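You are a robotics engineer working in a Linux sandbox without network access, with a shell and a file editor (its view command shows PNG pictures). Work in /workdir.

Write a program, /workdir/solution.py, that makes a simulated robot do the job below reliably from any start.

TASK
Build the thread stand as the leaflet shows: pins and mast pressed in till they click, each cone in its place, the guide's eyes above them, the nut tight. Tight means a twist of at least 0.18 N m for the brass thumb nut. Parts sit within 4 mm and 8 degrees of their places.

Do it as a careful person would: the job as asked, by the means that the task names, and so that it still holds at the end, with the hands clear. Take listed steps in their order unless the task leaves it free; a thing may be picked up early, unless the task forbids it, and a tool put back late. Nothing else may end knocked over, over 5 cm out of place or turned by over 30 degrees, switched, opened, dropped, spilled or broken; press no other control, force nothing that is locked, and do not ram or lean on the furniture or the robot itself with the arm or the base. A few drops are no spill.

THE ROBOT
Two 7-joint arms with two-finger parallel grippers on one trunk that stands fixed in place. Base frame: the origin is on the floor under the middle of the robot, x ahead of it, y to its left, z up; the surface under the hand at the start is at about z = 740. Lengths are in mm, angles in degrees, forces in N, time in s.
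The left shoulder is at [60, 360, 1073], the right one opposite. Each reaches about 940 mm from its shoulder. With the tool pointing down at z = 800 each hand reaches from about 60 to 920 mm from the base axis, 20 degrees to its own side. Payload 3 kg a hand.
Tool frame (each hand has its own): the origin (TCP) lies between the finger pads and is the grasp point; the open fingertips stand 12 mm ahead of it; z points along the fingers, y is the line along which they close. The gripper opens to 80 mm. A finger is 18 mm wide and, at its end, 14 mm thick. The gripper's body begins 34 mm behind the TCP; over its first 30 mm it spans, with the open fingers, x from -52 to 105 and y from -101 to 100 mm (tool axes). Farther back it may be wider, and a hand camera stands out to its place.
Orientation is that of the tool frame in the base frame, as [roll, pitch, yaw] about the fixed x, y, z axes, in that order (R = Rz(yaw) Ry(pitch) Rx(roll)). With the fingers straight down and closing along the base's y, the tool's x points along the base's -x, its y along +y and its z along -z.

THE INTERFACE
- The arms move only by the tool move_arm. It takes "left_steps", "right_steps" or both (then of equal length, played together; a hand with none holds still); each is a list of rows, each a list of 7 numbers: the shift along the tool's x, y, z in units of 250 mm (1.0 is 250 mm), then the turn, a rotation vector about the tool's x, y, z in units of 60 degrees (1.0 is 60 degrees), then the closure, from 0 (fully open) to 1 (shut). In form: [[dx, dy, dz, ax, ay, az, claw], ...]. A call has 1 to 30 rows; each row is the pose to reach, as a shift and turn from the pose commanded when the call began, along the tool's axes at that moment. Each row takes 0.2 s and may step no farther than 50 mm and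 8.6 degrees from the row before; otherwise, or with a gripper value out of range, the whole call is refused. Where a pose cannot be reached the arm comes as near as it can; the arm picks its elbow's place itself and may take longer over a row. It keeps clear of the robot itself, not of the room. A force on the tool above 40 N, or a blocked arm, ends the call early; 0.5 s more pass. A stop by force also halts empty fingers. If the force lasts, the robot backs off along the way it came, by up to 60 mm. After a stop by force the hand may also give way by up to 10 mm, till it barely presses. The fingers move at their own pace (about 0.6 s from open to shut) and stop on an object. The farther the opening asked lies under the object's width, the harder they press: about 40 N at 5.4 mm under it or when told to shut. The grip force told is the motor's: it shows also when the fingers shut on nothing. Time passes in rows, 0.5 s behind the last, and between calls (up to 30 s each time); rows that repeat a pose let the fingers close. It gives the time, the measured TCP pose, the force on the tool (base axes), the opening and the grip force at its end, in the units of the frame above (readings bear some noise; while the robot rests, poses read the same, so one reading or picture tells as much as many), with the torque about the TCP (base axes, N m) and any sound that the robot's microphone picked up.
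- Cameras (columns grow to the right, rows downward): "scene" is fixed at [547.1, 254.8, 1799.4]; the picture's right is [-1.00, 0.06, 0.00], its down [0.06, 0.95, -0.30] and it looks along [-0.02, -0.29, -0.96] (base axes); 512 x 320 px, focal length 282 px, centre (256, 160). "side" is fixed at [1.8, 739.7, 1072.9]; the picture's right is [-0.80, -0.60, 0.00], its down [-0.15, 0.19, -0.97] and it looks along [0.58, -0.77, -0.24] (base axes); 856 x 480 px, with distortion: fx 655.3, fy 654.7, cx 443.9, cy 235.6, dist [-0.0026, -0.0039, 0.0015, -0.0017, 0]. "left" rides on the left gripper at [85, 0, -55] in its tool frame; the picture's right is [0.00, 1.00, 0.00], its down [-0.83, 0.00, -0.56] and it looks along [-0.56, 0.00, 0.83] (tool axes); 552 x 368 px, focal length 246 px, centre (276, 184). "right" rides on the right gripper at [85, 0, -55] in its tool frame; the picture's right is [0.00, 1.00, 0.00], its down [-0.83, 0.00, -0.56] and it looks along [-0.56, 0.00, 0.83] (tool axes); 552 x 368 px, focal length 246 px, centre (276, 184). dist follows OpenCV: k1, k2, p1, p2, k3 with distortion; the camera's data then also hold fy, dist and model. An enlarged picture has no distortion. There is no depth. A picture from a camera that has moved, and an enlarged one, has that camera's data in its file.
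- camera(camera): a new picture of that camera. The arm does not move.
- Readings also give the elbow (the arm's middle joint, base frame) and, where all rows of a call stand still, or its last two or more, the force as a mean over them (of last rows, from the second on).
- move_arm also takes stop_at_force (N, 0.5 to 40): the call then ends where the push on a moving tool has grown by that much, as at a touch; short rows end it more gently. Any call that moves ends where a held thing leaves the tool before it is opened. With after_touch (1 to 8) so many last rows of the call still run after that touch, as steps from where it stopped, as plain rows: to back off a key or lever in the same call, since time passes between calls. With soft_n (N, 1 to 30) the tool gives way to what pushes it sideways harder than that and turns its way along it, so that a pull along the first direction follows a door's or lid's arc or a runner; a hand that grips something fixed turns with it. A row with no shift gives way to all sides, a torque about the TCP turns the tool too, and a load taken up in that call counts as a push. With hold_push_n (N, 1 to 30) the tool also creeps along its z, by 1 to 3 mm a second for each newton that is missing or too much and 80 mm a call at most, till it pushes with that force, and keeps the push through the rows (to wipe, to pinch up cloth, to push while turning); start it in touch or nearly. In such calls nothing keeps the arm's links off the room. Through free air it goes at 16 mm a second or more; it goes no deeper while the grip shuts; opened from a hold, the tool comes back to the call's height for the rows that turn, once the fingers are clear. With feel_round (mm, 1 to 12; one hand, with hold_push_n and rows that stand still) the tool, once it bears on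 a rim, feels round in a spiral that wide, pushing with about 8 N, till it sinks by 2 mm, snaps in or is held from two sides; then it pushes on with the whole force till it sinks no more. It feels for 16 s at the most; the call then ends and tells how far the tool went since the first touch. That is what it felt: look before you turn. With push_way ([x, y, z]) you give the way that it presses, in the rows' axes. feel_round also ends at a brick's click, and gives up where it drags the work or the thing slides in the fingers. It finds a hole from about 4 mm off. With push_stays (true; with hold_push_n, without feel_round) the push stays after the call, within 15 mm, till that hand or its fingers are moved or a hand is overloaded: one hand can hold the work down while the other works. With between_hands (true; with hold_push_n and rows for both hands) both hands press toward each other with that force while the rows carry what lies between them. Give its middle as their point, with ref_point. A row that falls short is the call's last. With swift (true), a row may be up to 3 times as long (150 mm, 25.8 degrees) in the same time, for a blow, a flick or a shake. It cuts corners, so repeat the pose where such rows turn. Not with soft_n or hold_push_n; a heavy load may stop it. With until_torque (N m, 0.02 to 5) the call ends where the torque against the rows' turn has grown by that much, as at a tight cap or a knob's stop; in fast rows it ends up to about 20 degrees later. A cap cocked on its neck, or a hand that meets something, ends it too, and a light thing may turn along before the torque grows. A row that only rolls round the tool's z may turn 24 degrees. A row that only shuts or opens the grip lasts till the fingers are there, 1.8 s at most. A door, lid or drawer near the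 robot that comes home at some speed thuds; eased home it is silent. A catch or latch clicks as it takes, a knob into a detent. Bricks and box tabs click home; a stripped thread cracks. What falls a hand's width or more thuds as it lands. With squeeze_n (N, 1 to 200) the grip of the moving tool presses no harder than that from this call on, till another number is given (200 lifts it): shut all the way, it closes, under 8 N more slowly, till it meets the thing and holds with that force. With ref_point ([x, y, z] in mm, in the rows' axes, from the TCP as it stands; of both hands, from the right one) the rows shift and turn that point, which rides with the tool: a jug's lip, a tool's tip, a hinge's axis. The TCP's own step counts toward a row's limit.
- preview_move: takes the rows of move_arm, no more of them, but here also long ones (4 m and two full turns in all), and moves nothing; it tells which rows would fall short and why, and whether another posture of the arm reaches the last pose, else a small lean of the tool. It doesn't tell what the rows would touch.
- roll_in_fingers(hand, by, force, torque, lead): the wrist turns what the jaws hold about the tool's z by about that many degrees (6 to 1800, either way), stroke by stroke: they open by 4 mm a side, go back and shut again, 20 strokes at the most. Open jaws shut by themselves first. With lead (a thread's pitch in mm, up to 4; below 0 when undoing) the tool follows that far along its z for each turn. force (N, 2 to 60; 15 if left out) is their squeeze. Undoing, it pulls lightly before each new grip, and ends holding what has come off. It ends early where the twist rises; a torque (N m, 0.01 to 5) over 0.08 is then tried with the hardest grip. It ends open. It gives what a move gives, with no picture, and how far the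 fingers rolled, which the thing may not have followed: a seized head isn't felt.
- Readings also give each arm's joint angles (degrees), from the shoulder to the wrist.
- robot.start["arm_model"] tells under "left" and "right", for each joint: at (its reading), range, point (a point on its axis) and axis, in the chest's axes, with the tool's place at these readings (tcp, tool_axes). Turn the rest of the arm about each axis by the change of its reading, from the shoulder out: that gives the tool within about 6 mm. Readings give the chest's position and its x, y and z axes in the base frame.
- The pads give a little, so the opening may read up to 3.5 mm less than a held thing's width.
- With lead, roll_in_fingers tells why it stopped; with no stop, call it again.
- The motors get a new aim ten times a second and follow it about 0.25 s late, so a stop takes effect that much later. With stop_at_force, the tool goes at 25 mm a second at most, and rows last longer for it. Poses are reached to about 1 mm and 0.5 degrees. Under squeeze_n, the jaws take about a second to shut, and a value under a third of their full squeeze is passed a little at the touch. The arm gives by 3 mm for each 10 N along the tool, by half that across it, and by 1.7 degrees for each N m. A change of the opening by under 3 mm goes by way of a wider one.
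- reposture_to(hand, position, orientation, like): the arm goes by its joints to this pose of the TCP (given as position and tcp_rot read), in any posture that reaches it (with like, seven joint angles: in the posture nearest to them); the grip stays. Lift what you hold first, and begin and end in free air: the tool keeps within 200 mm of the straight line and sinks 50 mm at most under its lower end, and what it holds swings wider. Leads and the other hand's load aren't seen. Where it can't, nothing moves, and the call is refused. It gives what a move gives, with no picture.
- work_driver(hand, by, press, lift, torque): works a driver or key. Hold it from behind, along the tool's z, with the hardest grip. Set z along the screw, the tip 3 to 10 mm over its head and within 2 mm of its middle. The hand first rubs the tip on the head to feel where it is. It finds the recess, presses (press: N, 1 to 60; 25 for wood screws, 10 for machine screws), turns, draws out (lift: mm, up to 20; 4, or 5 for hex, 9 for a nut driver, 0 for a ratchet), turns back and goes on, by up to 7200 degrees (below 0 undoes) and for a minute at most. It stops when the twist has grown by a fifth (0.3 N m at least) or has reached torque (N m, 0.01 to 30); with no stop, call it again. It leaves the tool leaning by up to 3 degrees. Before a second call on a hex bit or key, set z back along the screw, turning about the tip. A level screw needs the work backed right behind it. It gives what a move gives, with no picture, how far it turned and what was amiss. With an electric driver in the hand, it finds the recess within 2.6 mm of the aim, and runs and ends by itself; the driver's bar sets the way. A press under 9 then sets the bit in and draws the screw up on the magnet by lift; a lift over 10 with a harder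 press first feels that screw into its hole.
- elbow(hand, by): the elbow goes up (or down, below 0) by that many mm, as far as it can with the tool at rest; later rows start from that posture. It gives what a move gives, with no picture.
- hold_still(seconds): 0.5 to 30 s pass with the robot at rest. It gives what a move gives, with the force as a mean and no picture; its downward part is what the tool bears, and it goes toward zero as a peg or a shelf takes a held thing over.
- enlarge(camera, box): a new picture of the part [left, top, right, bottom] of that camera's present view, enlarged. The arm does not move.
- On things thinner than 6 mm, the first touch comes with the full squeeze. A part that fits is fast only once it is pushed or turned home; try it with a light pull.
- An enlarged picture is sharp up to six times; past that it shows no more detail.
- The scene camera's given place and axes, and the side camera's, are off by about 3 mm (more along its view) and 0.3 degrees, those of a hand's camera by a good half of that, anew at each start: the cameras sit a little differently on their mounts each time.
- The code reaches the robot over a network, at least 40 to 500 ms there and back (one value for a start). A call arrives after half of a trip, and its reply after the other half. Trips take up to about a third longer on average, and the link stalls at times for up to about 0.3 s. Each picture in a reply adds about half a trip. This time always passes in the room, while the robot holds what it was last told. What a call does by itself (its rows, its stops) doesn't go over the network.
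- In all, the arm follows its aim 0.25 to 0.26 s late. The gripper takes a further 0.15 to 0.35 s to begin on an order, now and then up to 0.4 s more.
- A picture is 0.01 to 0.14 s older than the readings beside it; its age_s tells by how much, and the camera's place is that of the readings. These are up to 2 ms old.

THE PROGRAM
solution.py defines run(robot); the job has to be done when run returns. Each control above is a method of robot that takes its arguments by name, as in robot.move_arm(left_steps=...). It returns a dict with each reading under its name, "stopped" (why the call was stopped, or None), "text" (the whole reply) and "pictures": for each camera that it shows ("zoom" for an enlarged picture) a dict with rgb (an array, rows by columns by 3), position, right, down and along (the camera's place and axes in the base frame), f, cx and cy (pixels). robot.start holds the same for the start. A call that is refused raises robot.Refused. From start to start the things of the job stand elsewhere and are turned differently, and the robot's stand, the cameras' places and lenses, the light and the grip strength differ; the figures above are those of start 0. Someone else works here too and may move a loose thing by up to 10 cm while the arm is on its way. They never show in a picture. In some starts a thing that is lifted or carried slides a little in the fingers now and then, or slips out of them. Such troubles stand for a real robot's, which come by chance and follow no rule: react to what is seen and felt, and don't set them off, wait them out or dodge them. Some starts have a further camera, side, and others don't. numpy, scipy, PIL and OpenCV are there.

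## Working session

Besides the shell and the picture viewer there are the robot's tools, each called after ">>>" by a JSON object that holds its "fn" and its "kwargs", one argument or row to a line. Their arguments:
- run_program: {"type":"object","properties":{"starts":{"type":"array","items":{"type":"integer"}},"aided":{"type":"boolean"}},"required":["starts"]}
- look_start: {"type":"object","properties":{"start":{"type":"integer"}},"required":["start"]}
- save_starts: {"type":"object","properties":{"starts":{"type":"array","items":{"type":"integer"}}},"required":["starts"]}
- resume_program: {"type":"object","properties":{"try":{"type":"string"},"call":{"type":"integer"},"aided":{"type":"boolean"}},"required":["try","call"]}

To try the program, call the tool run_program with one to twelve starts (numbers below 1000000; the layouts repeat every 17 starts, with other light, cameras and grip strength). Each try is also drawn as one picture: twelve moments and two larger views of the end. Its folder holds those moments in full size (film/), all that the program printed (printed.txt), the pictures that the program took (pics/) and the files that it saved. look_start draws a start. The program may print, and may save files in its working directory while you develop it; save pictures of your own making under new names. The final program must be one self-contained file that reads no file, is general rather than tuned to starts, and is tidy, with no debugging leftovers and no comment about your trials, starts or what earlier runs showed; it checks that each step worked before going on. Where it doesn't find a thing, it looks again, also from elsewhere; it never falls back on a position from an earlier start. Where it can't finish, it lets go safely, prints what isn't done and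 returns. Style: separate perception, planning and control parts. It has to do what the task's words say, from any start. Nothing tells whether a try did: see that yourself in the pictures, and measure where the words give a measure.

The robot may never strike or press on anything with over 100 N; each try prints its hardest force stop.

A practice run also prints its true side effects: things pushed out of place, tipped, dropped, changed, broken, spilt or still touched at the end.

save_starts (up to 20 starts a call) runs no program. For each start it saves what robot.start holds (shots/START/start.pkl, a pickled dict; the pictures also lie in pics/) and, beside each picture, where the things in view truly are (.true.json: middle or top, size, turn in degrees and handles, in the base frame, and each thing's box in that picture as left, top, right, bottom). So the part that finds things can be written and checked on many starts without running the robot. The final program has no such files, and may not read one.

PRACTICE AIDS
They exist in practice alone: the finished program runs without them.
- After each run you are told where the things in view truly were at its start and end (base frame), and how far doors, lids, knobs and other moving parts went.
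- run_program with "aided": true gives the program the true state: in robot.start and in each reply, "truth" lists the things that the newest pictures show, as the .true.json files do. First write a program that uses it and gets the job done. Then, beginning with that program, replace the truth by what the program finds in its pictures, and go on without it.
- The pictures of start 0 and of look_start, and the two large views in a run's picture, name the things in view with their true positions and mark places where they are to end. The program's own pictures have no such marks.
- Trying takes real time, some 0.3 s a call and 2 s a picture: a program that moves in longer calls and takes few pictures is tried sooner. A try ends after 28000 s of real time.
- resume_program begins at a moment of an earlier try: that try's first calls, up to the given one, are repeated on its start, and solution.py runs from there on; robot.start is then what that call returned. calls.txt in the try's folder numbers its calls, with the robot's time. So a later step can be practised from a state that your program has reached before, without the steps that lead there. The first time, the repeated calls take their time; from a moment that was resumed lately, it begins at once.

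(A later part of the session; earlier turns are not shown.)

```bash
cd /workdir; cat src/20_edges.py src/45_closeups.py
```

```text
# ======================================================================================
# Perception: pictures, and the fit of a model's edges to them
# ======================================================================================


@dataclass
class Calibration:
    """What a camera's pictures need to be corrected by."""
    mount: np.ndarray = field(default_factory=lambda: np.eye(4))    # on the camera's side
    frame: np.ndarray = field(default_factory=lambda: np.eye(4))    # on the base's side
    level: float = 100.0                                            # how bright the mat's green is


class View:
    """A picture with its camera. blockers are (pose, shape) pairs that may hide things.

    doubt is how far the camera may be off, as the working hand reckons places.
    """

    def __init__(self, picture, calibration=Calibration(), blockers=(), doubt=0.25):
        axes = np.c_[picture["right"], picture["down"], picture["along"]]
        u, _, v = np.linalg.svd(axes)
        self.told = pose(u @ v, picture["position"])
        self.camera, self.level = calibration.frame @ self.told @ calibration.mount, calibration.level
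        self.f, self.centre = float(picture["f"]), np.array([picture["cx"], picture["cy"]], float)
        self.rgb = np.asarray(picture["rgb"], np.uint8)
        self.blockers, self.doubt = list(blockers), doubt
        self._nearness = {}

    @cached_property
    def tints(self):
        """Masks of the pixels of each colour."""
        r, g, b = np.moveaxis(cv2.GaussianBlur(self.rgb.astype(np.float32), (0, 0), 1.0) + 2, -1, 0)
        r, b = r / g, b / g
        green = (r < 0.82) & (b < 0.97) & (b > 0.55)
        grey = (r > 0.84) & (r < 1.12) & (b > 0.78) & (b < 1.15)
        return {"green": green, "red": (r > 1.9) & (b < 0.55 * r), "blue": (b > 1.3) & (r < 0.9),
                "yellow": (b < 0.52) & (r > 0.9) & (r < 1.7), "wood": (r > 1.1) & (r < 1.6) & (b > 0.45) & (b < 0.82),
                "dark": grey & (g < 1.25 * self.level), "pale": grey & (g > 0.7 * self.level), "any": np.ones_like(green),
                "bright": ((r > 1.4) | (b < 0.55)) & (g > 15)}

    @cached_property
    def tone(self):
        """The picture as edges are looked for in it: evened in contrast, and without the mat's grid."""
        tone = np.sqrt(self.rgb.astype(np.float32) + 12)
        mat = cv2.erode(cv2.morphologyEx(self.tints["green"].astype(np.float32), cv2.MORPH_CLOSE, np.ones((3, 3))), np.ones((3, 3)))
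        plain = cv2.GaussianBlur(tone * mat[..., None], (0, 0), 4) / (cv2.GaussianBlur(mat, (0, 0), 4)[..., None] + 1e-6)
        inside = np.clip(cv2.distanceTransform(mat.astype(np.uint8), cv2.DIST_L2, 3) / 3, 0, 1)[..., None]
        return cv2.GaussianBlur(tone + inside * (plain - tone), (0, 0), 0.7)

    def nearness(self, grain):
        """For each pixel and each of eight directions, how strong an edge runs that way close by."""
        if grain not in self._nearness:
            disc = cv2.getStructuringElement(cv2.MORPH_ELLIPSE, (4 * grain - 1,) * 2)
            self._nearness[grain] = np.stack([cv2.GaussianBlur(cv2.dilate(layer, disc), (0, 0), 0.8 * grain) for layer in self._edge_layers()], -1)
        return self._nearness[grain]

    def _edge_layers(self):
        gx, gy = (cv2.Sobel(self.tone, cv2.CV_32F, *d) / 8 for d in ((1, 0), (0, 1)))
        xx, yy, xy = (cv2.GaussianBlur((a * b).sum(-1), (0, 0), 0.8) for a, b in ((gx, gx), (gy, gy), (gx, gy)))
        strength, across = np.maximum(np.sqrt(np.hypot(xx - yy, 2 * xy)) - 0.04, 0), np.arctan2(2 * xy, xx - yy)
        strength /= strength + 0.12
        return [strength * np.exp(4 * (-np.cos(across - k * np.pi / 4) - 1)) for k in range(8)]

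    @property
    def eye(self):
        return self.camera[:3, 3]

    def local(self, points):
        return (np.asarray(points, float) - self.eye) @ self.camera[:3, :3]

    def project(self, points):
        q = self.local(points)
        return self.centre + self.f * q[..., :2] / np.maximum(q[..., 2:], 1e-3)

    def scale(self, point):
        """Pixels per mm at that point."""
        return self.f / max(self.local(point)[2], 1.0)

    def ray(self, pixels):
        q = (np.asarray(pixels, float) - self.centre) / self.f
        return unit(np.concatenate([q, np.ones_like(q[..., :1])], -1) @ self.camera[:3, :3].T)

    def at_height(self, pixels, z):
        d = self.ray(pixels)
        return self.eye + d * ((z - self.eye[2]) / np.minimum(d[..., 2:], -1e-3))

    def shows(self, points, border=2):
        """Whether the points lie in the picture, with no blocker before them."""
        u = self.project(points)
        seen = ((u > border) & (u < np.array(self.rgb.shape[1::-1]) - border)).all(-1)
        return seen & unhidden(points, self.eye, self.blockers)

    def read(self, image, points):
        """The image's values at the pixels that show the points."""
        u = np.clip(self.project(points), 0, np.array(image.shape[1::-1]) - 1).astype(int)
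        return image[u[..., 1], u[..., 0]]

    def pixels(self, places, points):
        """Rows and columns of the points, shifted to each of the places, and whether they lie in the picture."""
        a, b = self.local(places).astype(np.float32), (points @ self.camera[:3, :3]).astype(np.float32)
        scale = np.float32(self.f) / np.maximum(a[:, 2:] + b[:, 2], 1)
        u, v = (((a[:, k:k + 1] + b[:, k]) * scale + np.float32(self.centre[k])).astype(np.int32) for k in (0, 1))
        inside = (u > 0) & (u < self.rgb.shape[1]) & (v > 0) & (v < self.rgb.shape[0])
        return v * inside, u * inside, inside

    def has(self, tint, points):
        return self.read(self.tints[tint], points)


def unhidden(points, eye, blockers):
    seen = np.ones(np.shape(points)[:-1], bool)
    for T, shape in blockers:
        middle, lines = apply(T, shape.middle) - eye, points - eye
        share = np.clip(lines @ middle / (lines * lines).sum(-1), 0, 1)
        close = seen & (np.linalg.norm(share[..., None] * lines - middle, axis=-1) < shape.radius)
        if close.any():
            back = inverse(T)
            seen[close] = ~shape.hides(apply(back, points[close]), apply(back, eye), skin=-0.3)
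    return seen


def sample(image, pixels):
    """The image's values at these places; pixel i covers i to i + 1."""
    u = (np.asarray(pixels) - 0.5).astype(np.float32)
    flat = u.reshape(-1, 2)
    count = len(flat)
    flat = np.vstack([flat, np.zeros((-count % 1024, 2), np.float32)]).reshape(-1, 1024, 2)
    values = cv2.remap(image, flat[..., 0], flat[..., 1], cv2.INTER_LINEAR, borderMode=cv2.BORDER_REPLICATE)
    return values.reshape(-1, *image.shape[2:])[:count].reshape(u.shape[:-1] + image.shape[2:])


class EdgeSearch:
    """The edges that a view shows across the model's edges, up to reach pixels away."""

    def __init__(self, shape, T, view, reach, pivot):
        points, ways = shape.edges(apply(inverse(T), view.eye))
        points, ways = apply(T, points), ways @ T[:3, :3].T
        self.expected = len(points)
        seen = view.shows(points)
        points, ways = points[seen], ways[seen]
        self.points, self.count, self.weights = points, len(points), np.zeros(0)
        if not self.count:
            return
        u = view.project(points)
        along = unit(view.project(points + 0.1 * ways) - u)
        self.weights = np.linalg.norm(np.cross(ways, unit(points - view.eye)), axis=1)
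        across = np.c_[-along[:, 1], along[:, 0]]
        self.offsets = np.arange(-np.ceil(reach) - 2, np.ceil(reach) + 2.1, 1.0)
        line = u[:, None] + self.offsets[:, None] * across[:, None]
        strips = [sample(view.tone, line + s * along[:, None]) for s in (-1.5, 0, 1.5)]
        steep = np.linalg.norm(np.gradient(sum(strips) / 3, axis=1), axis=-1)
        slant = np.linalg.norm(strips[2] - strips[0], axis=-1) / 3
        left, middle, right = steep[:, :-2], steep[:, 1:-1], steep[:, 2:]
        strength = np.maximum(middle - 1.2 * slant[:, 1:-1] - 0.04, 0) * ((middle > left) & (middle >= right))
        self.strength = strength / (strength + 0.15)
        self.places = self.offsets[1:-1] + np.clip((left - right) / (2 * np.minimum(left - 2 * middle + right, -1e-9)), -0.5, 0.5)
        q = view.local(points)
        inward = -(across * q[:, :2]).sum(1) / q[:, 2]
        g = (np.c_[across, inward] * (view.f / q[:, 2:])) @ view.camera[:3, :3].T
        self.jacobian = np.c_[g, np.cross(points - pivot, g)]

    def pull(self, step, blur):
        """Normal equations that draw the model, moved by step, to the edges near it."""
        miss = self.places - (self.jacobian @ step)[:, None]
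        share = self.strength * np.exp(-0.5 * (miss / blur) ** 2)
        share /= share.sum(1, keepdims=True) + 0.15
        weighted = self.jacobian.T * self.weights * min(1.0, 25 / self.weights.sum()) / blur ** 2
        return (weighted * share.sum(1)) @ self.jacobian, weighted @ (share * miss).sum(1)

    def support(self, blur):
        return (self.strength * np.exp(-0.5 * (self.places / blur) ** 2)).max(1)


@dataclass
class Fit:
    T: np.ndarray
    score: float            # share of the model's visible edges that the pictures bear out
    seen: float             # share of its edges that lie in the pictures, unhidden
    firmness: np.ndarray    # information matrix of a shift and a turn about the shape's middle
    rating: float = 0.0


def prior(shift_sigma, turn_sigma, axes=np.eye(3), lever=(0, 0, 0)):
    """An information matrix from standard deviations along and about these axes.

    The shift is that of the point which lies by lever off the shape's middle.
    """
    weights = 1 / np.r_[np.broadcast_to(shift_sigma, 3), np.radians(np.broadcast_to(turn_sigma, 3))] ** 2
    change = np.kron(np.eye(2), axes[:3, :3].T) @ at_lever(lever)
    return change.T @ np.diag(weights) @ change


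def at_lever(lever):
    """The matrix that tells a shift and turn for a point that lies by lever off the pivot."""
    return np.block([[np.eye(3), np.cross(lever, np.eye(3))], [np.zeros((3, 3)), np.eye(3)]])


def difference(T, T0, shape):
    """The step, about the shape's middle, that leads from T0 to T."""
    return np.r_[apply(T, shape.middle) - apply(T0, shape.middle), np.radians(turn_vector(T[:3, :3] @ T0[:3, :3].T))]


def fit_edges(shape, T0, views, reach, belief, finest=0.3):
    """The pose near T0 at which the shape's edges lie on those of the views.

    reach is how far off T0 may be; belief is the information matrix that holds it to T0.
    """
    scales = [v.scale(apply(T0, shape.middle)) for v in views]
    finest = max(finest, 0.8 / max(scales))
    rounds = int(np.ceil(np.log(max(reach / 2 / finest, 1)) / np.log(1.7)))
    T, firmness = T0, np.zeros((6, 6))
    for blur in [*np.geomspace(max(reach / 2, finest), finest, rounds + 1), finest]:
        pivot, blurs = apply(T, shape.middle), np.maximum(blur * np.array(scales), 0.8)
        searches = [(EdgeSearch(shape, T, v, 2.5 * b + 1, pivot), b) for v, b in zip(views, blurs)]
        if not any(s.count for s, _ in searches):
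            return Fit(T0, 0.0, 0.0, firmness)
        step, off = np.zeros(6), difference(T, T0, shape)
        for _ in range(5):
            pulls = [s.pull(step, b) for s, b in searches if s.count]
            firmness = sum(h for h, _ in pulls)
            step = step + np.linalg.solve(firmness + belief, sum(g for _, g in pulls) - belief @ (off + step))
        T = nudged(T, step, pivot)
    return Fit(T, *edge_score(shape, T, views), firmness)


def edge_score(shape, T, views):
    blurs = [max(1.2, 0.5 * v.scale(apply(T, shape.middle))) for v in views]
    searches = [EdgeSearch(shape, T, v, 2.5 * blur, T[:3, 3]) for v, blur in zip(views, blurs)]
    support = sum(s.support(blur) @ s.weights for s, blur in zip(searches, blurs) if s.count)
    return support / (sum(s.weights.sum() for s in searches) + 4), sum(s.count for s in searches) / max(sum(s.expected for s in searches), 1)


# ======================================================================================
# Perception: close looks at things whose place is nearly known
# ======================================================================================


@dataclass
class Estimate:
    kind: Kind
    T: np.ndarray
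    belief: np.ndarray      # information matrix of a shift and a turn about the shape's middle
    others: tuple = ()      # further poses that it may have
    rating: float = 0.0     # of the view that bears it out best
    seen: float = 0.0


def loosened(belief, shift_sigma, turn_sigma=0.05):
    return np.linalg.inv(np.linalg.inv(belief) + np.linalg.inv(prior(shift_sigma, turn_sigma)))


def resting_estimate(thing, reach=5.0):
    flat = thing.kind.symmetry or abs(thing.T[2, 2]) > 0.9995
    return Estimate(thing.kind, thing.T, prior([reach, reach, 0.6 if flat else 1], [0.3, 0.3, reach / 2] if flat else 3))


def post_estimate(thing):
    """A pin or the mast stands in its hole, where it may lean a little."""
    lean = np.degrees(2.5 / (2 * thing.shape.middle[2]))
    upright = aligned(thing.T, Z)
    others = [upright] + [upright @ turn(apply(turn(Z, angle), X), 1.3 * lean) for angle in range(0, 360, 60)]
    return Estimate(thing.kind, thing.T, prior(0.9, [lean, lean, 1], lever=thing.T[:3, 3] - thing.middle), others)


def held_estimate(kind, tool, held):
    """A part in the fingers may have slid along them or turned between them."""
    swings = np.degrees([-7, 0, 7] / np.float64(max(kind.shape.radius, 20)))
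    others = [tool @ shift(x, 0, z) @ turn(Y, a) @ held for x in (-8, 0, 8) for z in (-8, 0, 8) for a in swings]
    belief = prior([4, 0.5, 4], [1.5, 5, 1.5], tool, tool[:3, 3] - apply(tool @ held, kind.shape.middle))
    return Estimate(kind, tool @ held, belief, others)


def seated_estimate(kind, seat, depth):
    """A part that was let go on a post may have been caught above its seat."""
    return Estimate(kind, seat, prior([2, 2, 3], 3), [raised(seat, height) for height in np.arange(6, depth + 6, 6)])


def fit_view(estimate, view):
    belief = loosened(estimate.belief, view.doubt)
    fit = best_fit(estimate.kind, [estimate.T], [view], 4, belief)
    if estimate.others and fit.seen > 0.05 and fit.score < 0.62:
        other = best_fit(estimate.kind, estimate.others, [view], 4 if len(estimate.others) > 7 else 2, belief)
        if other.rating > 1.1 * fit.rating + 0.02:
            return other
    return fit


def measure(estimates, views):
    """The estimates, improved by the views; views has a list for each estimate, all from the same pictures.

    Each view may be shifted as a whole, as far as it is in doubt, so that it counts mainly for
    how the things lie to each other.
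    """
    fits = [[fit_view(estimate, view) for view in own] for estimate, own in zip(estimates, views)]
    first, size = 6 * len(estimates), 6 * len(estimates) + 3 * len(views[0])
    known = np.diag(np.r_[np.zeros(first), np.repeat([view.doubt ** -2 for view in views[0]], 3)])
    terms = []
    for i, estimate in enumerate(estimates):
        known[6 * i:6 * i + 6, 6 * i:6 * i + 6] = estimate.belief
        for k, fit in enumerate(fits[i]):
            A = np.eye(6, size, 6 * i) + np.vstack([np.eye(3, size, first + 3 * k), np.zeros((3, size))])
            terms.append((A, 0.3 * fit.firmness * np.clip(5 * fit.rating - 0.8, 0, 1), difference(fit.T, estimate.T, estimate.kind.shape)))
    weights = np.ones(len(terms))
    for _ in range(4):
        spread = np.linalg.inv(known + sum(w * A.T @ H @ A for w, (A, H, _) in zip(weights, terms)))
        steps = spread @ sum(w * A.T @ H @ d for w, (A, H, d) in zip(weights, terms))
        weights = [1 / (1 + (d - A @ steps) @ H @ (d - A @ steps) / 20) for A, H, d in terms]
    return [Estimate(e.kind, nudged(e.T, steps[i:i + 6], apply(e.T, e.kind.shape.middle)), loosened(np.linalg.inv(spread[i:i + 6, i:i + 6]), 0.4),
                     rating=max(fit.rating for fit in own), seen=max(fit.seen for fit in own))
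            for i, e, own in zip(range(0, first, 6), estimates, fits)]


def refit_mast(T, views):
    """The best fit of the lying mast either way round; its ends are too small to count in a search."""
    flipped = T @ shift(0, 0, 282) @ turn(Y, 180)
    poses = [A @ shift(0, 0, along) for A in (T, flipped) for along in range(-32, 33, 8)]
    return best_fit(KINDS["mast"], poses, views, 5, prior([5, 5, 0.5], [0.3, 0.3, 2]))
```

```bash
cd /workdir; cat src/85_handling.py src/90_job.py
```

```text
# ======================================================================================
# Control: taking a part and setting it in
# ======================================================================================


class Moved(Trouble):
    """A thing is not where it was."""

    def __init__(self, thing):
        super().__init__(f"the {thing.kind.name} is not where it was")
        self.thing = thing


class Handling:
    """One part's way, by a plan, from where it lies to its goal."""

    def __init__(self, crew, thing, plan):
        self.crew, self.scene, self.thing, self.plan = crew, crew.scene, thing, plan
        self.hand, self.helper = plan.hand, crew.other(plan.hand)
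        self.opening = min(plan.grasp.width + SPARE, FULL_OPENING)
        self.taken_at = None

    def pick(self):
        hand, thing, grasp = self.hand, self.thing, self.plan.grasp
        thing.T = self.plan.part
        hand.asked_opening = self.opening
        self.crew.travel(hand, raised(thing.T @ grasp.T, HOVER))
        self.look_at_part()
        goal = thing.T @ grasp.T
        room = self.crew.room_for(hand, with_other=False)
        goal = raised(goal, max(0.8 - room.to_floor(fingers(round(self.opening)), [goal])[0], 0))
        hand.settle(raised(goal, HOVER - 10), 1.5)
        if hand.feel_to(raised(goal, 2), 8) > 3.5:
            raise Moved(thing)
        hand.settle(goal, 1.0)
        hand.shut()
        if not -5 < hand.opening - grasp.width < 3:
            hand.open_to(self.opening)
            raise Moved(thing)
        self.taken_at = hand.T
        hand.load = Load(thing, centred(inverse(hand.T) @ thing.T, thing.kind, inverse(grasp.T)), grasp.width)
        if self.plan.way_out.any():
            hand.feel_to(shift(*self.plan.way_out) @ hand.T, 3, 8)
        if hand.feel_to(raised(hand.T, 15), 5, 12) > 6:
            raise Trouble(f"the {thing.kind.name} does not come free")
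        hand.move(raised(hand.T, HOVER - 15), 15)

    def look_at_part(self):
        thing = self.thing
        view = self.crew.look(self.hand, thing.middle, min(thing.shape.radius + 20, 120))
        fit = refit_loose(thing, self.crew.among([view], thing))
        if fit.rating < LIKELY and fit.seen > 0.2:
            raise Moved(thing)
        thing.T = fit.T

    def set_down(self, goal):
        """Stands the part on the floor and lets go."""
        hand = self.hand
        tool = goal @ inverse(hand.load.held)
        self.crew.travel(hand, raised(tool, 35))
        self.measure_load(hand.load.thing.middle, [])
        tool = goal @ inverse(hand.load.held)
        hand.settle(raised(tool, 20), 1.0)
        hand.feel_to(raised(tool, -3), 3, 3)
        self.let_go()
        self.thing.T = self.scene.floor.resting(self.thing.shape, goal)

    def put_back(self):
        """Returns the part to where it was taken from."""
        self.crew.travel(self.hand, raised(shift(*self.plan.way_out) @ self.taken_at, HOVER))
        self.hand.feel_to(shift(*self.plan.way_out) @ self.taken_at, 4, 4)
        self.let_go()

    def let_go(self):
        self.hand.open_to(self.opening - 3)
        self.hand.feel_to(self.retreat(), 10, 12)

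    def retreat(self):
        """A pose at which the open fingers are clear of the part and of its post."""
        tool = self.hand.T
        if self.thing.shape is MAST and self.thing.T[2, 2] > 0.9:
            return tool @ shift(0, 0, -45)
        top = apply(self.thing.T, self.thing.shape.points)[:, 2].max()
        return raised(tool, max(top + 40 - tool[2, 3], 45))

    def measure_load(self, target, hosts):
        """Looks at the held part with both cameras and updates its pose in the fingers. Gives the views."""
        crew, hand, thing = self.crew, self.hand, self.thing
        half = 55 if thing.shape in (CONE, DISC, GUIDE) else 40
        eye = (hand.T @ CAMERA)[:3, 3]
        own = in_picture(hand.T, target) and sight(eye, target, [thing], self.scene.blockers() + hand.in_own_view) > 0.2
        views = [crew.frame(hand, np.vstack([apply(thing.T, thing.shape.points), around(target, 25)]))] if own else []
        while len(views) < 2:
            view = crew.watch(self.helper, target, [thing, *hosts], [v.eye for v in views], half)
            if view is None:
                break
            views.append(view)
        if not views:
            raise Trouble(f"the {thing.kind.name} cannot be seen in the fingers")
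        fit = refit_held(thing.kind, hand.T, hand.load.held, crew.among(views, thing))
        if fit.rating > 0.7 * LIKELY:
            hand.load.held, thing.T = inverse(hand.T) @ fit.T, fit.T
        return views


def centred(held, kind, planned):
    """A part's pose in the tool frame once the fingers have drawn it to their middle and squared it."""
    held = planned.copy() if kind.symmetry else aligned(held, unit(held[:3, 2] * [1, 0, 1])) if kind.shape is not DISC else held
    grip = apply(inverse(planned), np.zeros(3)) * [0, 0, 1] if not kind.symmetry else apply(inverse(planned), np.zeros(3))
    return shift(0, -apply(held, grip)[1]) @ held


class Fitting(Handling):
    """A part's way to its seat in the stand."""

    def __init__(self, crew, thing, plan, seat):
        super().__init__(crew, thing, plan)
        self.seat = seat
        self.spin = inverse(self.scene.base.T @ seat.T) @ plan.goal

    @property
    def end(self):
        """The part's pose at its seat; on a post it follows the post's lean."""
        end, host = self.scene.base.T @ self.seat.T @ self.spin, self.seat.host
        if host is self.scene.base:
            return end
        along = (end[2, 3] - host.T[2, 3]) / host.T[2, 2]
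        return pose(end[:3, :3], apply(host.T, [0, 0, along]))

    def above(self, height):
        """The tool's pose with the part that far above its seat."""
        lean = Z if self.seat.host is self.scene.base else self.seat.host.T[:3, 2]
        return shift(*(lean * min(height, self.seat.depth) + Z * max(height - self.seat.depth, 0))) @ self.end @ inverse(self.hand.load.held)

    @property
    def height(self):
        return self.thing.T[2, 3] - self.end[2, 3]

    @property
    def mouth(self):
        """Where the part first meets its host."""
        return apply(self.above(self.seat.depth) @ self.hand.load.held, np.zeros(3))

    def peek(self):
        """A tool pose close over the seat from which the hand's own camera sees the mouth past the part, if there is one."""
        hand, over = self.hand, self.above(self.seat.depth + 16)
        room, mouth = self.crew.room_for(hand, with_other=False), self.mouth
        ways = [apply(turn(Z, angle), [aside, 0, up]) for aside, up in ((0, 0), (0, 15), (0, 30), (25, 10), (45, 10), (35, 35))
                for angle in range(0, 360, 45 if aside else 360)]
        for T in (shift(*way) @ over for way in ways):
            part = T @ hand.load.held
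            blockers = self.scene.blockers(but=[self.thing]) + [(part, self.thing.shape), (T, fingers(round(hand.opening)))]
            eye = (T @ CAMERA)[:3, 3]
            if in_picture(T, mouth) and sight(eye, mouth, [self.seat.host], blockers, 8) > 0.75:
                if min(room.to_things(self.thing.shape, [part])[0], room.to_hand([T], hand.opening)[0]) > 11:
                    return T
        return over

    def line_up(self):
        """Brings the part just over its seat's mouth, by sight."""
        hand, depth, views = self.hand, self.seat.depth, []
        self.crew.travel(hand, self.peek())
        for _ in range(3):
            views += self.measure_load(self.mouth, [self.seat.host])
            self.measure_host(views)
            distance, angle = gap(hand.T, self.above(depth + 9))
            if distance < 3 and angle < 2:
                break
            hand.move(at_height(self.above(depth + 9), max(hand.T[2, 3], self.above(depth + 9)[2, 3])), 12)
            hand.settle(self.above(depth + 9), 1.2)
        hand.move(self.above(depth + 2.5), 4, rest=1)
        hand.settle(self.above(depth + 2.5), 0.5)

    def measure_host(self, views):
        scene, host = self.scene, self.seat.host
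        fit = refit_loose(scene.base, self.crew.among(views, scene.base), 3)
        if host is scene.base:
            if fit.rating < LIKELY:
                raise Moved(scene.base)
            scene.move_base(fit.T)
            return
        fit = refit_post(host, self.crew.among(views, host))
        if fit.rating < 0.7 * LIKELY:
            raise Moved(scene.base)
        host.T = fit.T

    def go_in(self, height, force):
        """Lowers the part to that height above its seat, feeling for the mouth if it bears on the rim."""
        hand, depth = self.hand, self.seat.depth
        hand.feel_to(self.above(max(depth - 9, height)), 2, 5)
        if self.height > depth - 4:
            hand.play([hand.T] * 3, hold_push_n=8, feel_round=4, push_way=(hand.T[:3, :3].T @ -Z).tolist())
        if self.height > depth - 4:
            return False
        hand.feel_to(self.above(height), 2.5 if depth < 30 else 6, force)
        return True

    def insert(self):
        """Sets the part in, in up to three goes, and lets go of it."""
        for _ in range(3):
            self.line_up()
            if self.seat_part():
                self.let_go()
                return
            self.hand.move(self.above(self.seat.depth + 16), 8, stop_at_force=12)
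        raise Trouble(f"the {self.thing.kind.name} does not go in")

    def seat_part(self):
        slide = self.plan.slide
        return self.go_in(slide if slide else -1.5, 6) and self.height < max(slide, self.seat.slide) + 3

    def retreat(self):
        tool = super().retreat()
        if self.seat.host.shape is PIN:
            tool = at_height(tool, max(tool[2, 3], apply(self.seat.host.T, [0, 0, 100])[2] + 35))
        return tool

    def verify(self):
        """Looks whether the part sits in its seat, and enters its pose."""
        thing, end = self.thing, self.end
        thing.T = end
        target = apply(end, [0, 0, thing.shape.middle[2]])
        half = max(min(thing.shape.radius, 60), self.seat.depth * 0.7) + 15
        views = [self.crew.look(hand, target, half) for hand in self.crew.hands]
        fit = refit_on_post(thing.kind, end, self.seat.depth, self.crew.among(views, thing))
        thing.built_in = True
        return fit


class Pressing(Fitting):
    """The way of a part that is pressed in till it clicks."""

    def seat_part(self):
        hand, body = self.hand, self.crew.body
        body.sounds = ""
        if not self.go_in(-1.5, 12):
            return False
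        for force in (16, 22, 30):
            if "snap" in body.sounds:
                return True
            hand.move(raised(hand.T, -2 - force / 5), 1.5, rest=1, stop_at_force=force)
        return "snap" in body.sounds or self.holds_fast()

    def holds_fast(self):
        hand = self.hand
        hand.move(raised(hand.T, 2), 1)
        return hand.feel_to(raised(hand.T, 7), 1.5, 5) > 2.5


class Screwing(Fitting):
    """The nut's way onto the stud and down it."""

    TIGHT, FIRM = 0.2, 0.3      # N m

    def seat_part(self):
        hand = self.hand
        hand.feel_to(self.above(self.seat.depth - 8), 1.5, 4)
        hand.load = None
        for _ in range(7):
            if self.roll(1800, self.TIGHT):
                break
            floor = self.end[2, 3] + FINGERTIP + 2.5
            if hand.T[2, 3] < floor:
                hand.move(at_height(hand.T, floor), 2)
        else:
            return False
        self.roll(120, self.FIRM)
        self.thing.T = self.end
        return True

    def roll(self, by, torque):
        """Turns the nut on. Gives whether the twist rose to that torque."""
        reply = self.crew.body.call("roll_in_fingers", hand=self.hand.name, by=by, force=15, torque=torque, lead=1)
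        return "torque" in str(reply["stopped"])


# ======================================================================================
# The job, in the leaflet's order
# ======================================================================================


@dataclass(eq=False)
class Step:
    title: str
    kind: str
    seat: tuple         # x, y, z in the base's frame
    depth: float
    slide: float
    host: str           # the title of the step whose part this one goes onto
    way: type = Fitting
    thing: Thing = None


def leaflet_steps():
    """The leaflet's steps in groups; within a group the order is free."""
    sides = list(zip(("left", "middle", "right"), BOSSES, ("red", "yellow", "blue")))
    return [
        [Step(f"{side} pin", "pin", (*boss, 18), 12, 0, "", Pressing) for side, boss, _ in sides],
        [Step(f"{side} disc", "disc", (*boss, 30), 88, 24, f"{side} pin") for side, boss, _ in sides],
        [Step(f"{side} insert", "insert", (*boss, 38), 80, 24, f"{side} pin") for side, boss, _ in sides],
        [Step(f"{colour} cone", f"{colour} cone", (*boss, 38), 80, 18, f"{side} pin") for side, boss, colour in sides],
        [Step("mast", "mast", (*SOCKET, 18), 26, 0, "", Pressing)],
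        [Step("guide", "guide", (*SOCKET, 278), 22, 0, "mast")],
        [Step("nut", "nut", (*SOCKET, 288), 12, 0, "mast", Screwing)]]


class Job:
    def __init__(self, robot):
        self.crew = Crew(robot)
        self.finder = Finder(self.crew)
        self.groups = leaflet_steps()
        self.handling = None

    @property
    def scene(self):
        return self.crew.scene

    def undone(self, steps=None):
        return [step for step in (steps or sum(self.groups, [])) if step.thing is None]

    def seat(self, step):
        hosts = [s.thing for group in self.groups for s in group if s.title == step.host]
        return Seat(shift(*step.seat), step.depth, step.slide, hosts[0] if hosts else self.scene.base)

    def build(self):
        for group in self.groups:
            troubles = 0
            while self.undone(group):
                try:
                    self.advance(self.undone(group)[troubles % len(self.undone(group))])
                except Trouble as trouble:
                    troubles += 1
                    print(f"{trouble}; trying again")
                    if troubles > 4 + 2 * len(group):
                        raise
                    self.recover(trouble)

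    def advance(self, step):
        """Does the step, or stands its part where it can be taken better."""
        crew, scene = self.crew, self.scene
        self.handling = None
        if not scene.loose(step.kind) or not scene.all("base"):
            self.finder.search_everywhere()
            raise Trouble(f"the {step.kind} had to be looked for")
        seat = self.seat(step)
        suits = lambda grasp: step.way is not Screwing or grasp.pitch == 0
        things = sorted(scene.loose(step.kind), key=lambda t: (t.T[2, 2] < 0.999, norm(t.middle - scene.base.middle)))
        for thing in things:
            plan = plan_transfer(crew.hands, scene, thing, [scene.base.T @ seat.T], seat, suits)
            if plan and plan.cost < 3.5:
                return self.fit(step, step.way(crew, thing, plan, seat))
            detour = plan_transfer(crew.hands, scene, thing, free_spots(scene, thing)) if thing.shape in (DISC, INSERT, CONE, NUT) else None
            if detour and (not plan or detour.cost + 1.5 < plan.cost):
                self.handling = Handling(crew, thing, detour)
                self.handling.pick()
                return self.handling.set_down(detour.goal)
            if plan:
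                return self.fit(step, step.way(crew, thing, plan, seat))
        raise Moved(things[0])

    def fit(self, step, fitting):
        self.handling = fitting
        fitting.pick()
        fitting.insert()
        fitting.verify()
        step.thing = fitting.thing
        print(f"{step.title}: done")

    def recover(self, trouble):
        """Frees the hands and finds what is no longer where it was."""
        handling = self.handling
        lost = [trouble.thing] if isinstance(trouble, Moved) else []
        if handling:
            hand = handling.hand
            try:
                hand.feel_to(raised(hand.T, 40), 8, 15)
                if hand.load:
                    handling.put_back()
            except Trouble as more:
                print(more)
            if not hand.load:
                hand.open_to(handling.opening)
                lost += [handling.thing] if handling.taken_at is not None and handling.thing not in lost else []
        for thing in lost:
            self.finder.find_again(thing)

    def finish(self):
        """Lets go of what is held and takes the hands away."""
        for hand in self.crew.hands:
            try:
                if hand.load:
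                    self.handling.put_back()
                self.crew.park(hand)
            except Trouble as trouble:
                print(trouble)


def run(robot):
    job = Job(robot)
    try:
        job.finder.begin()
        job.build()
    except Trouble as trouble:
        print(f"Giving up: {trouble}")
    if job.scene:
        job.finish()
    if job.undone():
        print("Not done:", ", ".join(step.title for step in job.undone()))
    else:
        print("The thread stand is built.")
```

```bash
cd /workdir; cat src/30_mat.py src/35_search.py src/40_scene.py
```

```text
# ======================================================================================
# Perception: the mat, whose grid also tells how the hand cameras sit on their mounts
# ======================================================================================

TABLE_HEIGHT = 740.0


def find_mat(views):
    """The pose of the mat's top that covers most of what is green in the views, or None."""
    step = 5.0
    grid = np.stack(np.meshgrid(np.arange(0, 1200, step), np.arange(-900, 900, step), TABLE_HEIGHT + MAT_THICKNESS, indexing="ij"), -1)[:, :, 0]
    green = np.any([v.shows(grid) & v.has("green", grid) for v in views], 0)
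    cover = cv2.blur(green.astype(np.float32), tuple((MAT_SIZE[::-1] / step).astype(int)))
    if cover.max() < 0.25:
        return None
    return shift(*grid[cover > cover.max() - 0.002].mean(0))


def grid_marks(view, mat):
    """Where the view shows the lines of the mat's grid: pixels, and the mat's axis across each."""
    i, j = (a.ravel() for a in np.meshgrid(np.arange(-17, 17), np.arange(-34, 34)))
    points = np.vstack([np.c_[i, j + 0.5, 0 * i], np.c_[i + 0.5, j, 0 * i]]) * MAT_GRID
    across, along = np.repeat([X, Y], len(i), 0), np.repeat([Y, X], len(i), 0)
    seen = view.shows(apply(mat, points), 15)
    points, across, along = points[seen], across[seen], along[seen]
    if len(points) < 50:
        return np.zeros((0, 2)), np.zeros((0, 3))
    offsets = np.arange(-7, 7.01, 0.25)
    patch = points[:, None, None] + offsets[:, None, None] * across[:, None, None] + np.arange(-2, 2.1)[:, None] * along[:, None, None]
    patch = apply(mat, patch)
    profile = sample(view.rgb.astype(np.float32).sum(-1), view.project(patch)).mean(-1)
    ridge = -ndimage.gaussian_filter1d(profile / profile.mean(1, keepdims=True), 2.0, axis=1, order=2, mode="nearest")
    top = np.where(np.abs(offsets) <= 5, ridge, -1).argmax(1)
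    a, b, c = (ridge[np.arange(len(top)), top + k] for k in (-1, 0, 1))
    off = offsets[top] + 0.25 * np.clip((a - c) / (2 * np.minimum(a - 2 * b + c, -1e-9)), -0.5, 0.5)
    good = view.has("green", patch).all((1, 2)) & (b > 0.002) & (b >= np.maximum(a, c))
    return view.project(apply(mat, points + off[:, None] * across))[good], across[good]


def calibrate(pictures, mat):
    """A hand camera's calibration, from pictures of the grid in order of growing turn."""
    mount, marks = np.eye(4), []
    stiffness = np.diag(np.r_[np.diag(prior(2.0, 0.25)), np.diag(prior([20, 20, 3], [0.2, 0.2, 3]))])
    for picture in pictures:
        view = View(picture, Calibration(mount))
        marks.append((view, *grid_marks(view, mat)))
        for spread in (None, 1.5, 0.7, 0.3, 0.3):
            rows, misses, weights = zip(*(_grid_misses(*mark, mount, mat, spread) for mark in marks))
            J, miss, weight = np.vstack(rows), np.concatenate(misses), np.concatenate(weights)
            off = np.r_[mount[:3, 3], np.radians(turn_vector(mount)), np.zeros(6)]
            step = -np.linalg.solve((J.T * weight) @ J + stiffness, J.T @ (weight * miss) + stiffness @ off)
            mount, mat = mount @ nudged(np.eye(4), step[:6], np.zeros(3)), nudged(mat, step[6:], mat[:3, 3])
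    greens = np.concatenate([view.rgb[view.tints["green"], 1] for view, _, _ in marks])
    return Calibration(mount, shift(0, 0, TABLE_HEIGHT + MAT_THICKNESS - mat[2, 3]), float(np.median(greens)))


def _grid_misses(view, pixels, across, mount, mat, spread):
    """How far the marks lie off the grid, how that changes with the mount and the mat, and their weights.

    With no spread, all marks of the view are taken to lie about equally far off.
    """
    view.camera = view.told @ mount
    normal, ways, rays = mat[:3, 2], across @ mat[:3, :3].T, view.ray(pixels)
    points = view.eye + rays * ((mat[:3, 3] - view.eye) @ normal / (rays @ normal))[:, None]
    miss = wrap(((points - mat[:3, 3]) * ways).sum(1), MAT_GRID)
    common = np.angle(np.exp(2j * np.pi * miss / MAT_GRID) @ across) * MAT_GRID / (2 * np.pi) @ across.T
    if spread is None:
        miss = common + wrap(miss - common, MAT_GRID)
    weight = 0.3 / (1 + (miss / spread if spread else miss - common) ** 2) ** 2
    w = ways - normal * ((ways * rays).sum(1) / (rays @ normal))[:, None]
    R = view.camera[:3, :3]
    return np.c_[w @ R, np.cross(points - view.eye, w) @ R, -w, -np.cross(points - mat[:3, 3], w)], miss, weight


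# ======================================================================================
# Perception: the search for a part anywhere on the table
# ======================================================================================


class Floor:
    """The table's top, with the mat on it."""

    def __init__(self, mat):
        self.mat = mat
        self.layers = [(inverse(mat), MAT_SIZE / 2, mat[2, 3])]

    def height(self, points, margin=0.0):
        height = np.full(np.shape(points)[:-1], TABLE_HEIGHT)
        for back, half, top in self.layers:
            height[(np.abs(apply(back, points)[..., :2]) < half + margin).all(-1)] = top
        return height

    def resting(self, shape, T):
        """The pose, raised or lowered so that the shape touches the floor."""
        points = apply(T, shape.points)
        return raised(T, (self.height(points, -1.0) - points[:, 2]).max())

    def places(self, step, near=None, radius=0.0):
        """Points all over the floor, or round a place."""
        grid = apply(self.mat, np.stack(np.meshgrid(np.arange(-240, 400, step), np.arange(-620, 620, step), 0), -1).reshape(-1, 3))
        if near is not None:
            grid = grid[np.linalg.norm(grid[:, :2] - near[:2], axis=1) < radius]
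        grid[:, 2] = self.height(grid)
        return grid


def attitudes(kind, tilt):
    """The ways in which a part may lie at that tilt, as poses with its lowest point at 0 and its core above the origin."""
    level = tilt % 180 == 0
    period = kind.symmetry if level else 360
    count = max(1, int(period * max(kind.shape.radius * (1 if level else np.sin(np.radians(tilt))), 15) / (400 * kind.grain)))
    poses = [turn(Z, yaw) @ turn(Y, tilt) for yaw in np.arange(count) * period / count]
    return [shift(*-apply(T, kind.shape.core[0])[:2], -apply(T, kind.shape.points)[:, 2].min()) @ T for T in poses]


def tint_share(kind, T, places, views):
    """For the part at T shifted to each place, the share of it that has its colour in the pictures."""
    hits, counts = np.zeros((2, len(places)))
    for view in views:
        rows, columns, inside = view.pixels(places, apply(T, kind.shape.core))
        hits += (view.tints[kind.tint][rows, columns] & inside).sum(1)
        counts += inside.sum(1)
    return hits / (counts + 3)


def edge_share(kind, T, places, views):
    """For the part at T shifted to each of these close places, the share of its edges that lie near edges of the pictures."""
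    shape, middle, shares = kind.shape, places.mean(0), [np.zeros(len(places))] * 2
    for view in views:
        if not view.shows(middle + apply(T, shape.core), -50).any():
            continue
        points, ways = shape.edges(apply(inverse(T), view.eye - middle))
        every = max(1, len(points) // 60)
        points, ways = apply(T, points[::every]), ways[::every] @ T[:3, :3].T
        along = view.project(middle + points + 0.1 * ways) - view.project(middle + points)
        layers = np.round(np.arctan2(along[:, 1], along[:, 0]) * 8 / np.pi).astype(int) % 8
        rows, columns, inside = view.pixels(places, points)
        shares.append((view.nearness(kind.grain)[rows, columns, layers] * inside).sum(1) / np.maximum(inside.sum(1), 0.7 * len(points) + 1))
    return np.sort(shares, 0)[-2:].T @ [0.35, 0.65]


def guesses(kind, tilt, places, views, count):
    """The poses, far enough apart, at which the part at that tilt fits the pictures best."""
    poses, found = attitudes(kind, tilt), []
    places = places[_promising(kind, apply(poses[0], kind.shape.core[:1]), places, views)]
    for T in poses:
        tinted = places[tint_share(kind, T, places, views) > 0.5]
        tiles = np.floor(tinted[:, :2] / (100 * kind.grain)) @ [1, 1000]
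        for tile in np.unique(tiles):
            some = tinted[tiles == tile]
            shares = edge_share(kind, T, some, views)
            found += [(shares[i], shift(*some[i]) @ T) for i in np.argsort(-shares)[:12]]
    chosen = []
    for _, T in sorted(found, key=lambda f: -f[0])[:1500]:
        if len(chosen) < count and not any(alike(kind, T, other) for other in chosen):
            chosen.append(T)
    return chosen


def _promising(kind, core, places, views):
    """Whether the part's colour, and edges close by, show at each place in most pictures."""
    votes = np.zeros(len(places))
    for view in views:
        rows, columns, inside = view.pixels(places, core)
        size = int(2 * min(kind.shape.radius, 60)) | 1
        busy = cv2.blur(view.nearness(1).max(-1), (size, size)) > 0.1
        tinted = cv2.dilate(view.tints[kind.tint].astype(np.uint8), np.ones((11, 11))) > 0
        votes += (inside * np.where((busy & tinted)[rows, columns], 1.0, -0.9))[:, 0]
    return votes > 0


def alike(kind, A, B):
    axis = 0 if kind.symmetry == 360 else 2
    return (norm(apply(A, kind.shape.middle) - apply(B, kind.shape.middle)) < 10 * kind.grain
            and angle_between(A[:3, axis], B[:3, axis]) < 1500 * kind.grain / (kind.shape.radius + 25))


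def rating(kind, fit, views):
    """How sure it is that the pictures show the part at the fit's pose, from 0 to 1."""
    core = apply(fit.T, kind.shape.core)
    tints = np.concatenate([v.has(kind.tint, core)[v.shows(core)] for v in views])
    tinted = kind.shiny or min(1.0, tints.sum() / (0.7 * len(tints) + 1))
    return fit.score * tinted * min(1.0, 0.6 + 0.3 * fit.seen * len(views))


def best_fit(kind, poses, views, reach, belief):
    """The best of the fits that begin at these poses."""
    fits = [fit_edges(kind.shape, T, views, reach, belief) for T in poses]
    for fit in fits:
        fit.rating = rating(kind, fit, views)
    return max(fits, key=lambda fit: fit.rating)


def search(kind, tilt, floor, places, views, count):
    """Fits of the part, resting on the floor at about that tilt, to the places that look most like it."""
    fits, reach = [], 5 * kind.grain
    for T in guesses(kind, tilt, places, views, count):
        showing = [v for v in views if v.shows(apply(T, kind.shape.core), -10).any()]
        if not showing:
            continue
        if kind.symmetry or tilt % 180 == 0:
            fit = best_fit(kind, [T], showing, reach, prior([reach, reach, 0.3], [0.2, 0.2, 8]))
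        else:
            fit = best_fit(kind, [T], showing, reach, prior(reach, 10))
            fit = best_fit(kind, [floor.resting(kind.shape, fit.T)], showing, 3, prior([5, 5, 1], 8))
            fit.rating -= 0.03
        fits.append(fit)
    return fits


def find_leaflet(floor, views):
    """The pose behind the mat at which the leaflet's print suits the pictures best, or None."""
    places = floor.places(5.0)
    places = places[places[:, 0] > floor.mat[0, 3] + MAT_SIZE[0] / 2 + 5]
    views = [v for v in views if v.shows(places).any()]
    inks = [1 - np.clip(grey / np.percentile(grey, 85), 0, 1) for grey in (cv2.GaussianBlur(v.rgb.mean(-1), (0, 0), 2.5) for v in views)]

    def darkness(points):
        shown = [v.pixels(places, points) for v in views]
        counts = sum(inside for _, _, inside in shown)
        means = sum(ink[rows, columns] * inside for ink, (rows, columns, inside) in zip(inks, shown)) / np.maximum(counts, 1)
        return means.sum(1) / np.maximum((counts > 0).sum(1), 0.8 * len(points))

    turns = [turn(Z, yaw - 90) for yaw in range(-30, 31, 2)]
    contrasts = np.array([darkness(apply(T, LEAFLET_INK)) - darkness(apply(T, LEAFLET_PAPER)) for T in turns])
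    yaw, place = np.unravel_index(contrasts.argmax(), contrasts.shape)
    if contrasts.max() < 0.4:
        return None
    return fit_edges(LEAFLET, shift(*places[place]) @ turns[yaw], views, 4, prior([4, 4, 0.2], [0.1, 0.1, 1])).T


# ======================================================================================
# Perception: what is known of the table
# ======================================================================================

SURE, LIKELY = 0.45, 0.3        # ratings of a fit


@dataclass(eq=False)
class Thing:
    kind: Kind
    T: np.ndarray
    rating: float = 1.0
    built_in: bool = False

    @property
    def shape(self):
        return self.kind.shape

    @property
    def middle(self):
        return apply(self.T, self.shape.middle)


class Scene:
    def __init__(self, mat):
        self.floor = Floor(mat)
        self.things = []
        self.clutter = np.zeros((0, 3))

    @property
    def base(self):
        return self.all("base")[0]

    def loose(self, name):
        return [thing for thing in self.all(name) if not thing.built_in]

    def all(self, name):
        return [thing for thing in self.things if thing.kind.name == name]

    def blockers(self, but=()):
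        return [(thing.T, thing.shape) for thing in self.things if thing not in but]

    def taken(self, points, depth=0.0):
        """Whether the points lie inside a known thing."""
        inside = np.zeros(len(points), bool)
        for thing in self.things:
            close = np.linalg.norm(points - thing.middle, axis=1) < thing.shape.radius - min(depth, 0)
            inside[close] |= thing.shape.distance(apply(inverse(thing.T), points[close])) < -depth
        return inside

    def has_room(self, kind, T):
        """Whether a part could be there, without lying in the floor or in a known thing."""
        sunk = self.floor.resting(kind.shape, T)[2, 3] - T[2, 3]
        return (sunk < 5 or kind.symmetry) and self.taken(apply(T, kind.shape.core), -1).mean() < 0.2

    def move_base(self, T):
        """Sets the base's pose, and with it that of all that is built in."""
        change = T @ inverse(self.base.T)
        for thing in self.things:
            if thing.built_in:
                thing.T = change @ thing.T

    def candidates(self, kind, views, places=None, count=1, lift=0.0):
        """Fits of a part that may lie at one of the places and that no known thing explains, the best first."""
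        places = (self.floor.places(4.0 * kind.grain) if places is None else places) + lift * Z
        places = places[~self.taken(places + 5 * Z)]
        fits = [fit for tilt in kind.tilts for fit in search(kind, tilt, self.floor, places, views, 5 + count)]
        fits = [fit for fit in fits if fit.rating > LIKELY and self.has_room(kind, fit.T)]
        return sorted(fits, key=lambda fit: -fit.rating)

    def find(self, kind, views, count=1, **options):
        """Adds up to count things of that kind and gives them."""
        found = []
        for fit in self.candidates(kind, views, count=count, **options):
            if len(found) < count and self.has_room(kind, fit.T):
                found.append(Thing(kind, fit.T, fit.rating))
                self.things.append(found[-1])
        return found

    def find_clutter(self, views):
        """Fills the room above the table that shows bright colours in every view and is no known thing."""
        places = self.floor.places(8.0)
        points = np.vstack([places + height * Z for height in np.arange(4, 110, 8)])
        points = points[~self.taken(points, -8)]
        votes = np.zeros((2, len(points)))
        for view in views:
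            index = np.flatnonzero(view.shows(points))
            bright = cv2.morphologyEx(view.tints["bright"].astype(np.uint8), cv2.MORPH_CLOSE, np.ones((21, 21))) > 0
            known = np.zeros(bright.shape, np.uint8)
            for thing in self.things:
                if thing.kind.name != "leaflet":
                    cv2.fillConvexPoly(known, cv2.convexHull(view.project(apply(thing.T, thing.shape.points)).clip(-2000, 2000).astype(np.int32)), 1)
            unknown = cv2.morphologyEx((bright & (cv2.dilate(known, np.ones((9, 9))) == 0)).astype(np.uint8), cv2.MORPH_OPEN, np.ones((25, 25)))
            votes[0, index] += view.read(unknown, points[index])
            votes[1, index] += ~view.read(bright | (known > 0), points[index])
        grid = ((votes[0] > 0) & (votes[1] == 0))
        standing = cKDTree(points[grid & (points[:, 2] < TABLE_HEIGHT + 25), :2])
        self.clutter = points[grid][standing.query(points[grid, :2])[0] < 1]
```

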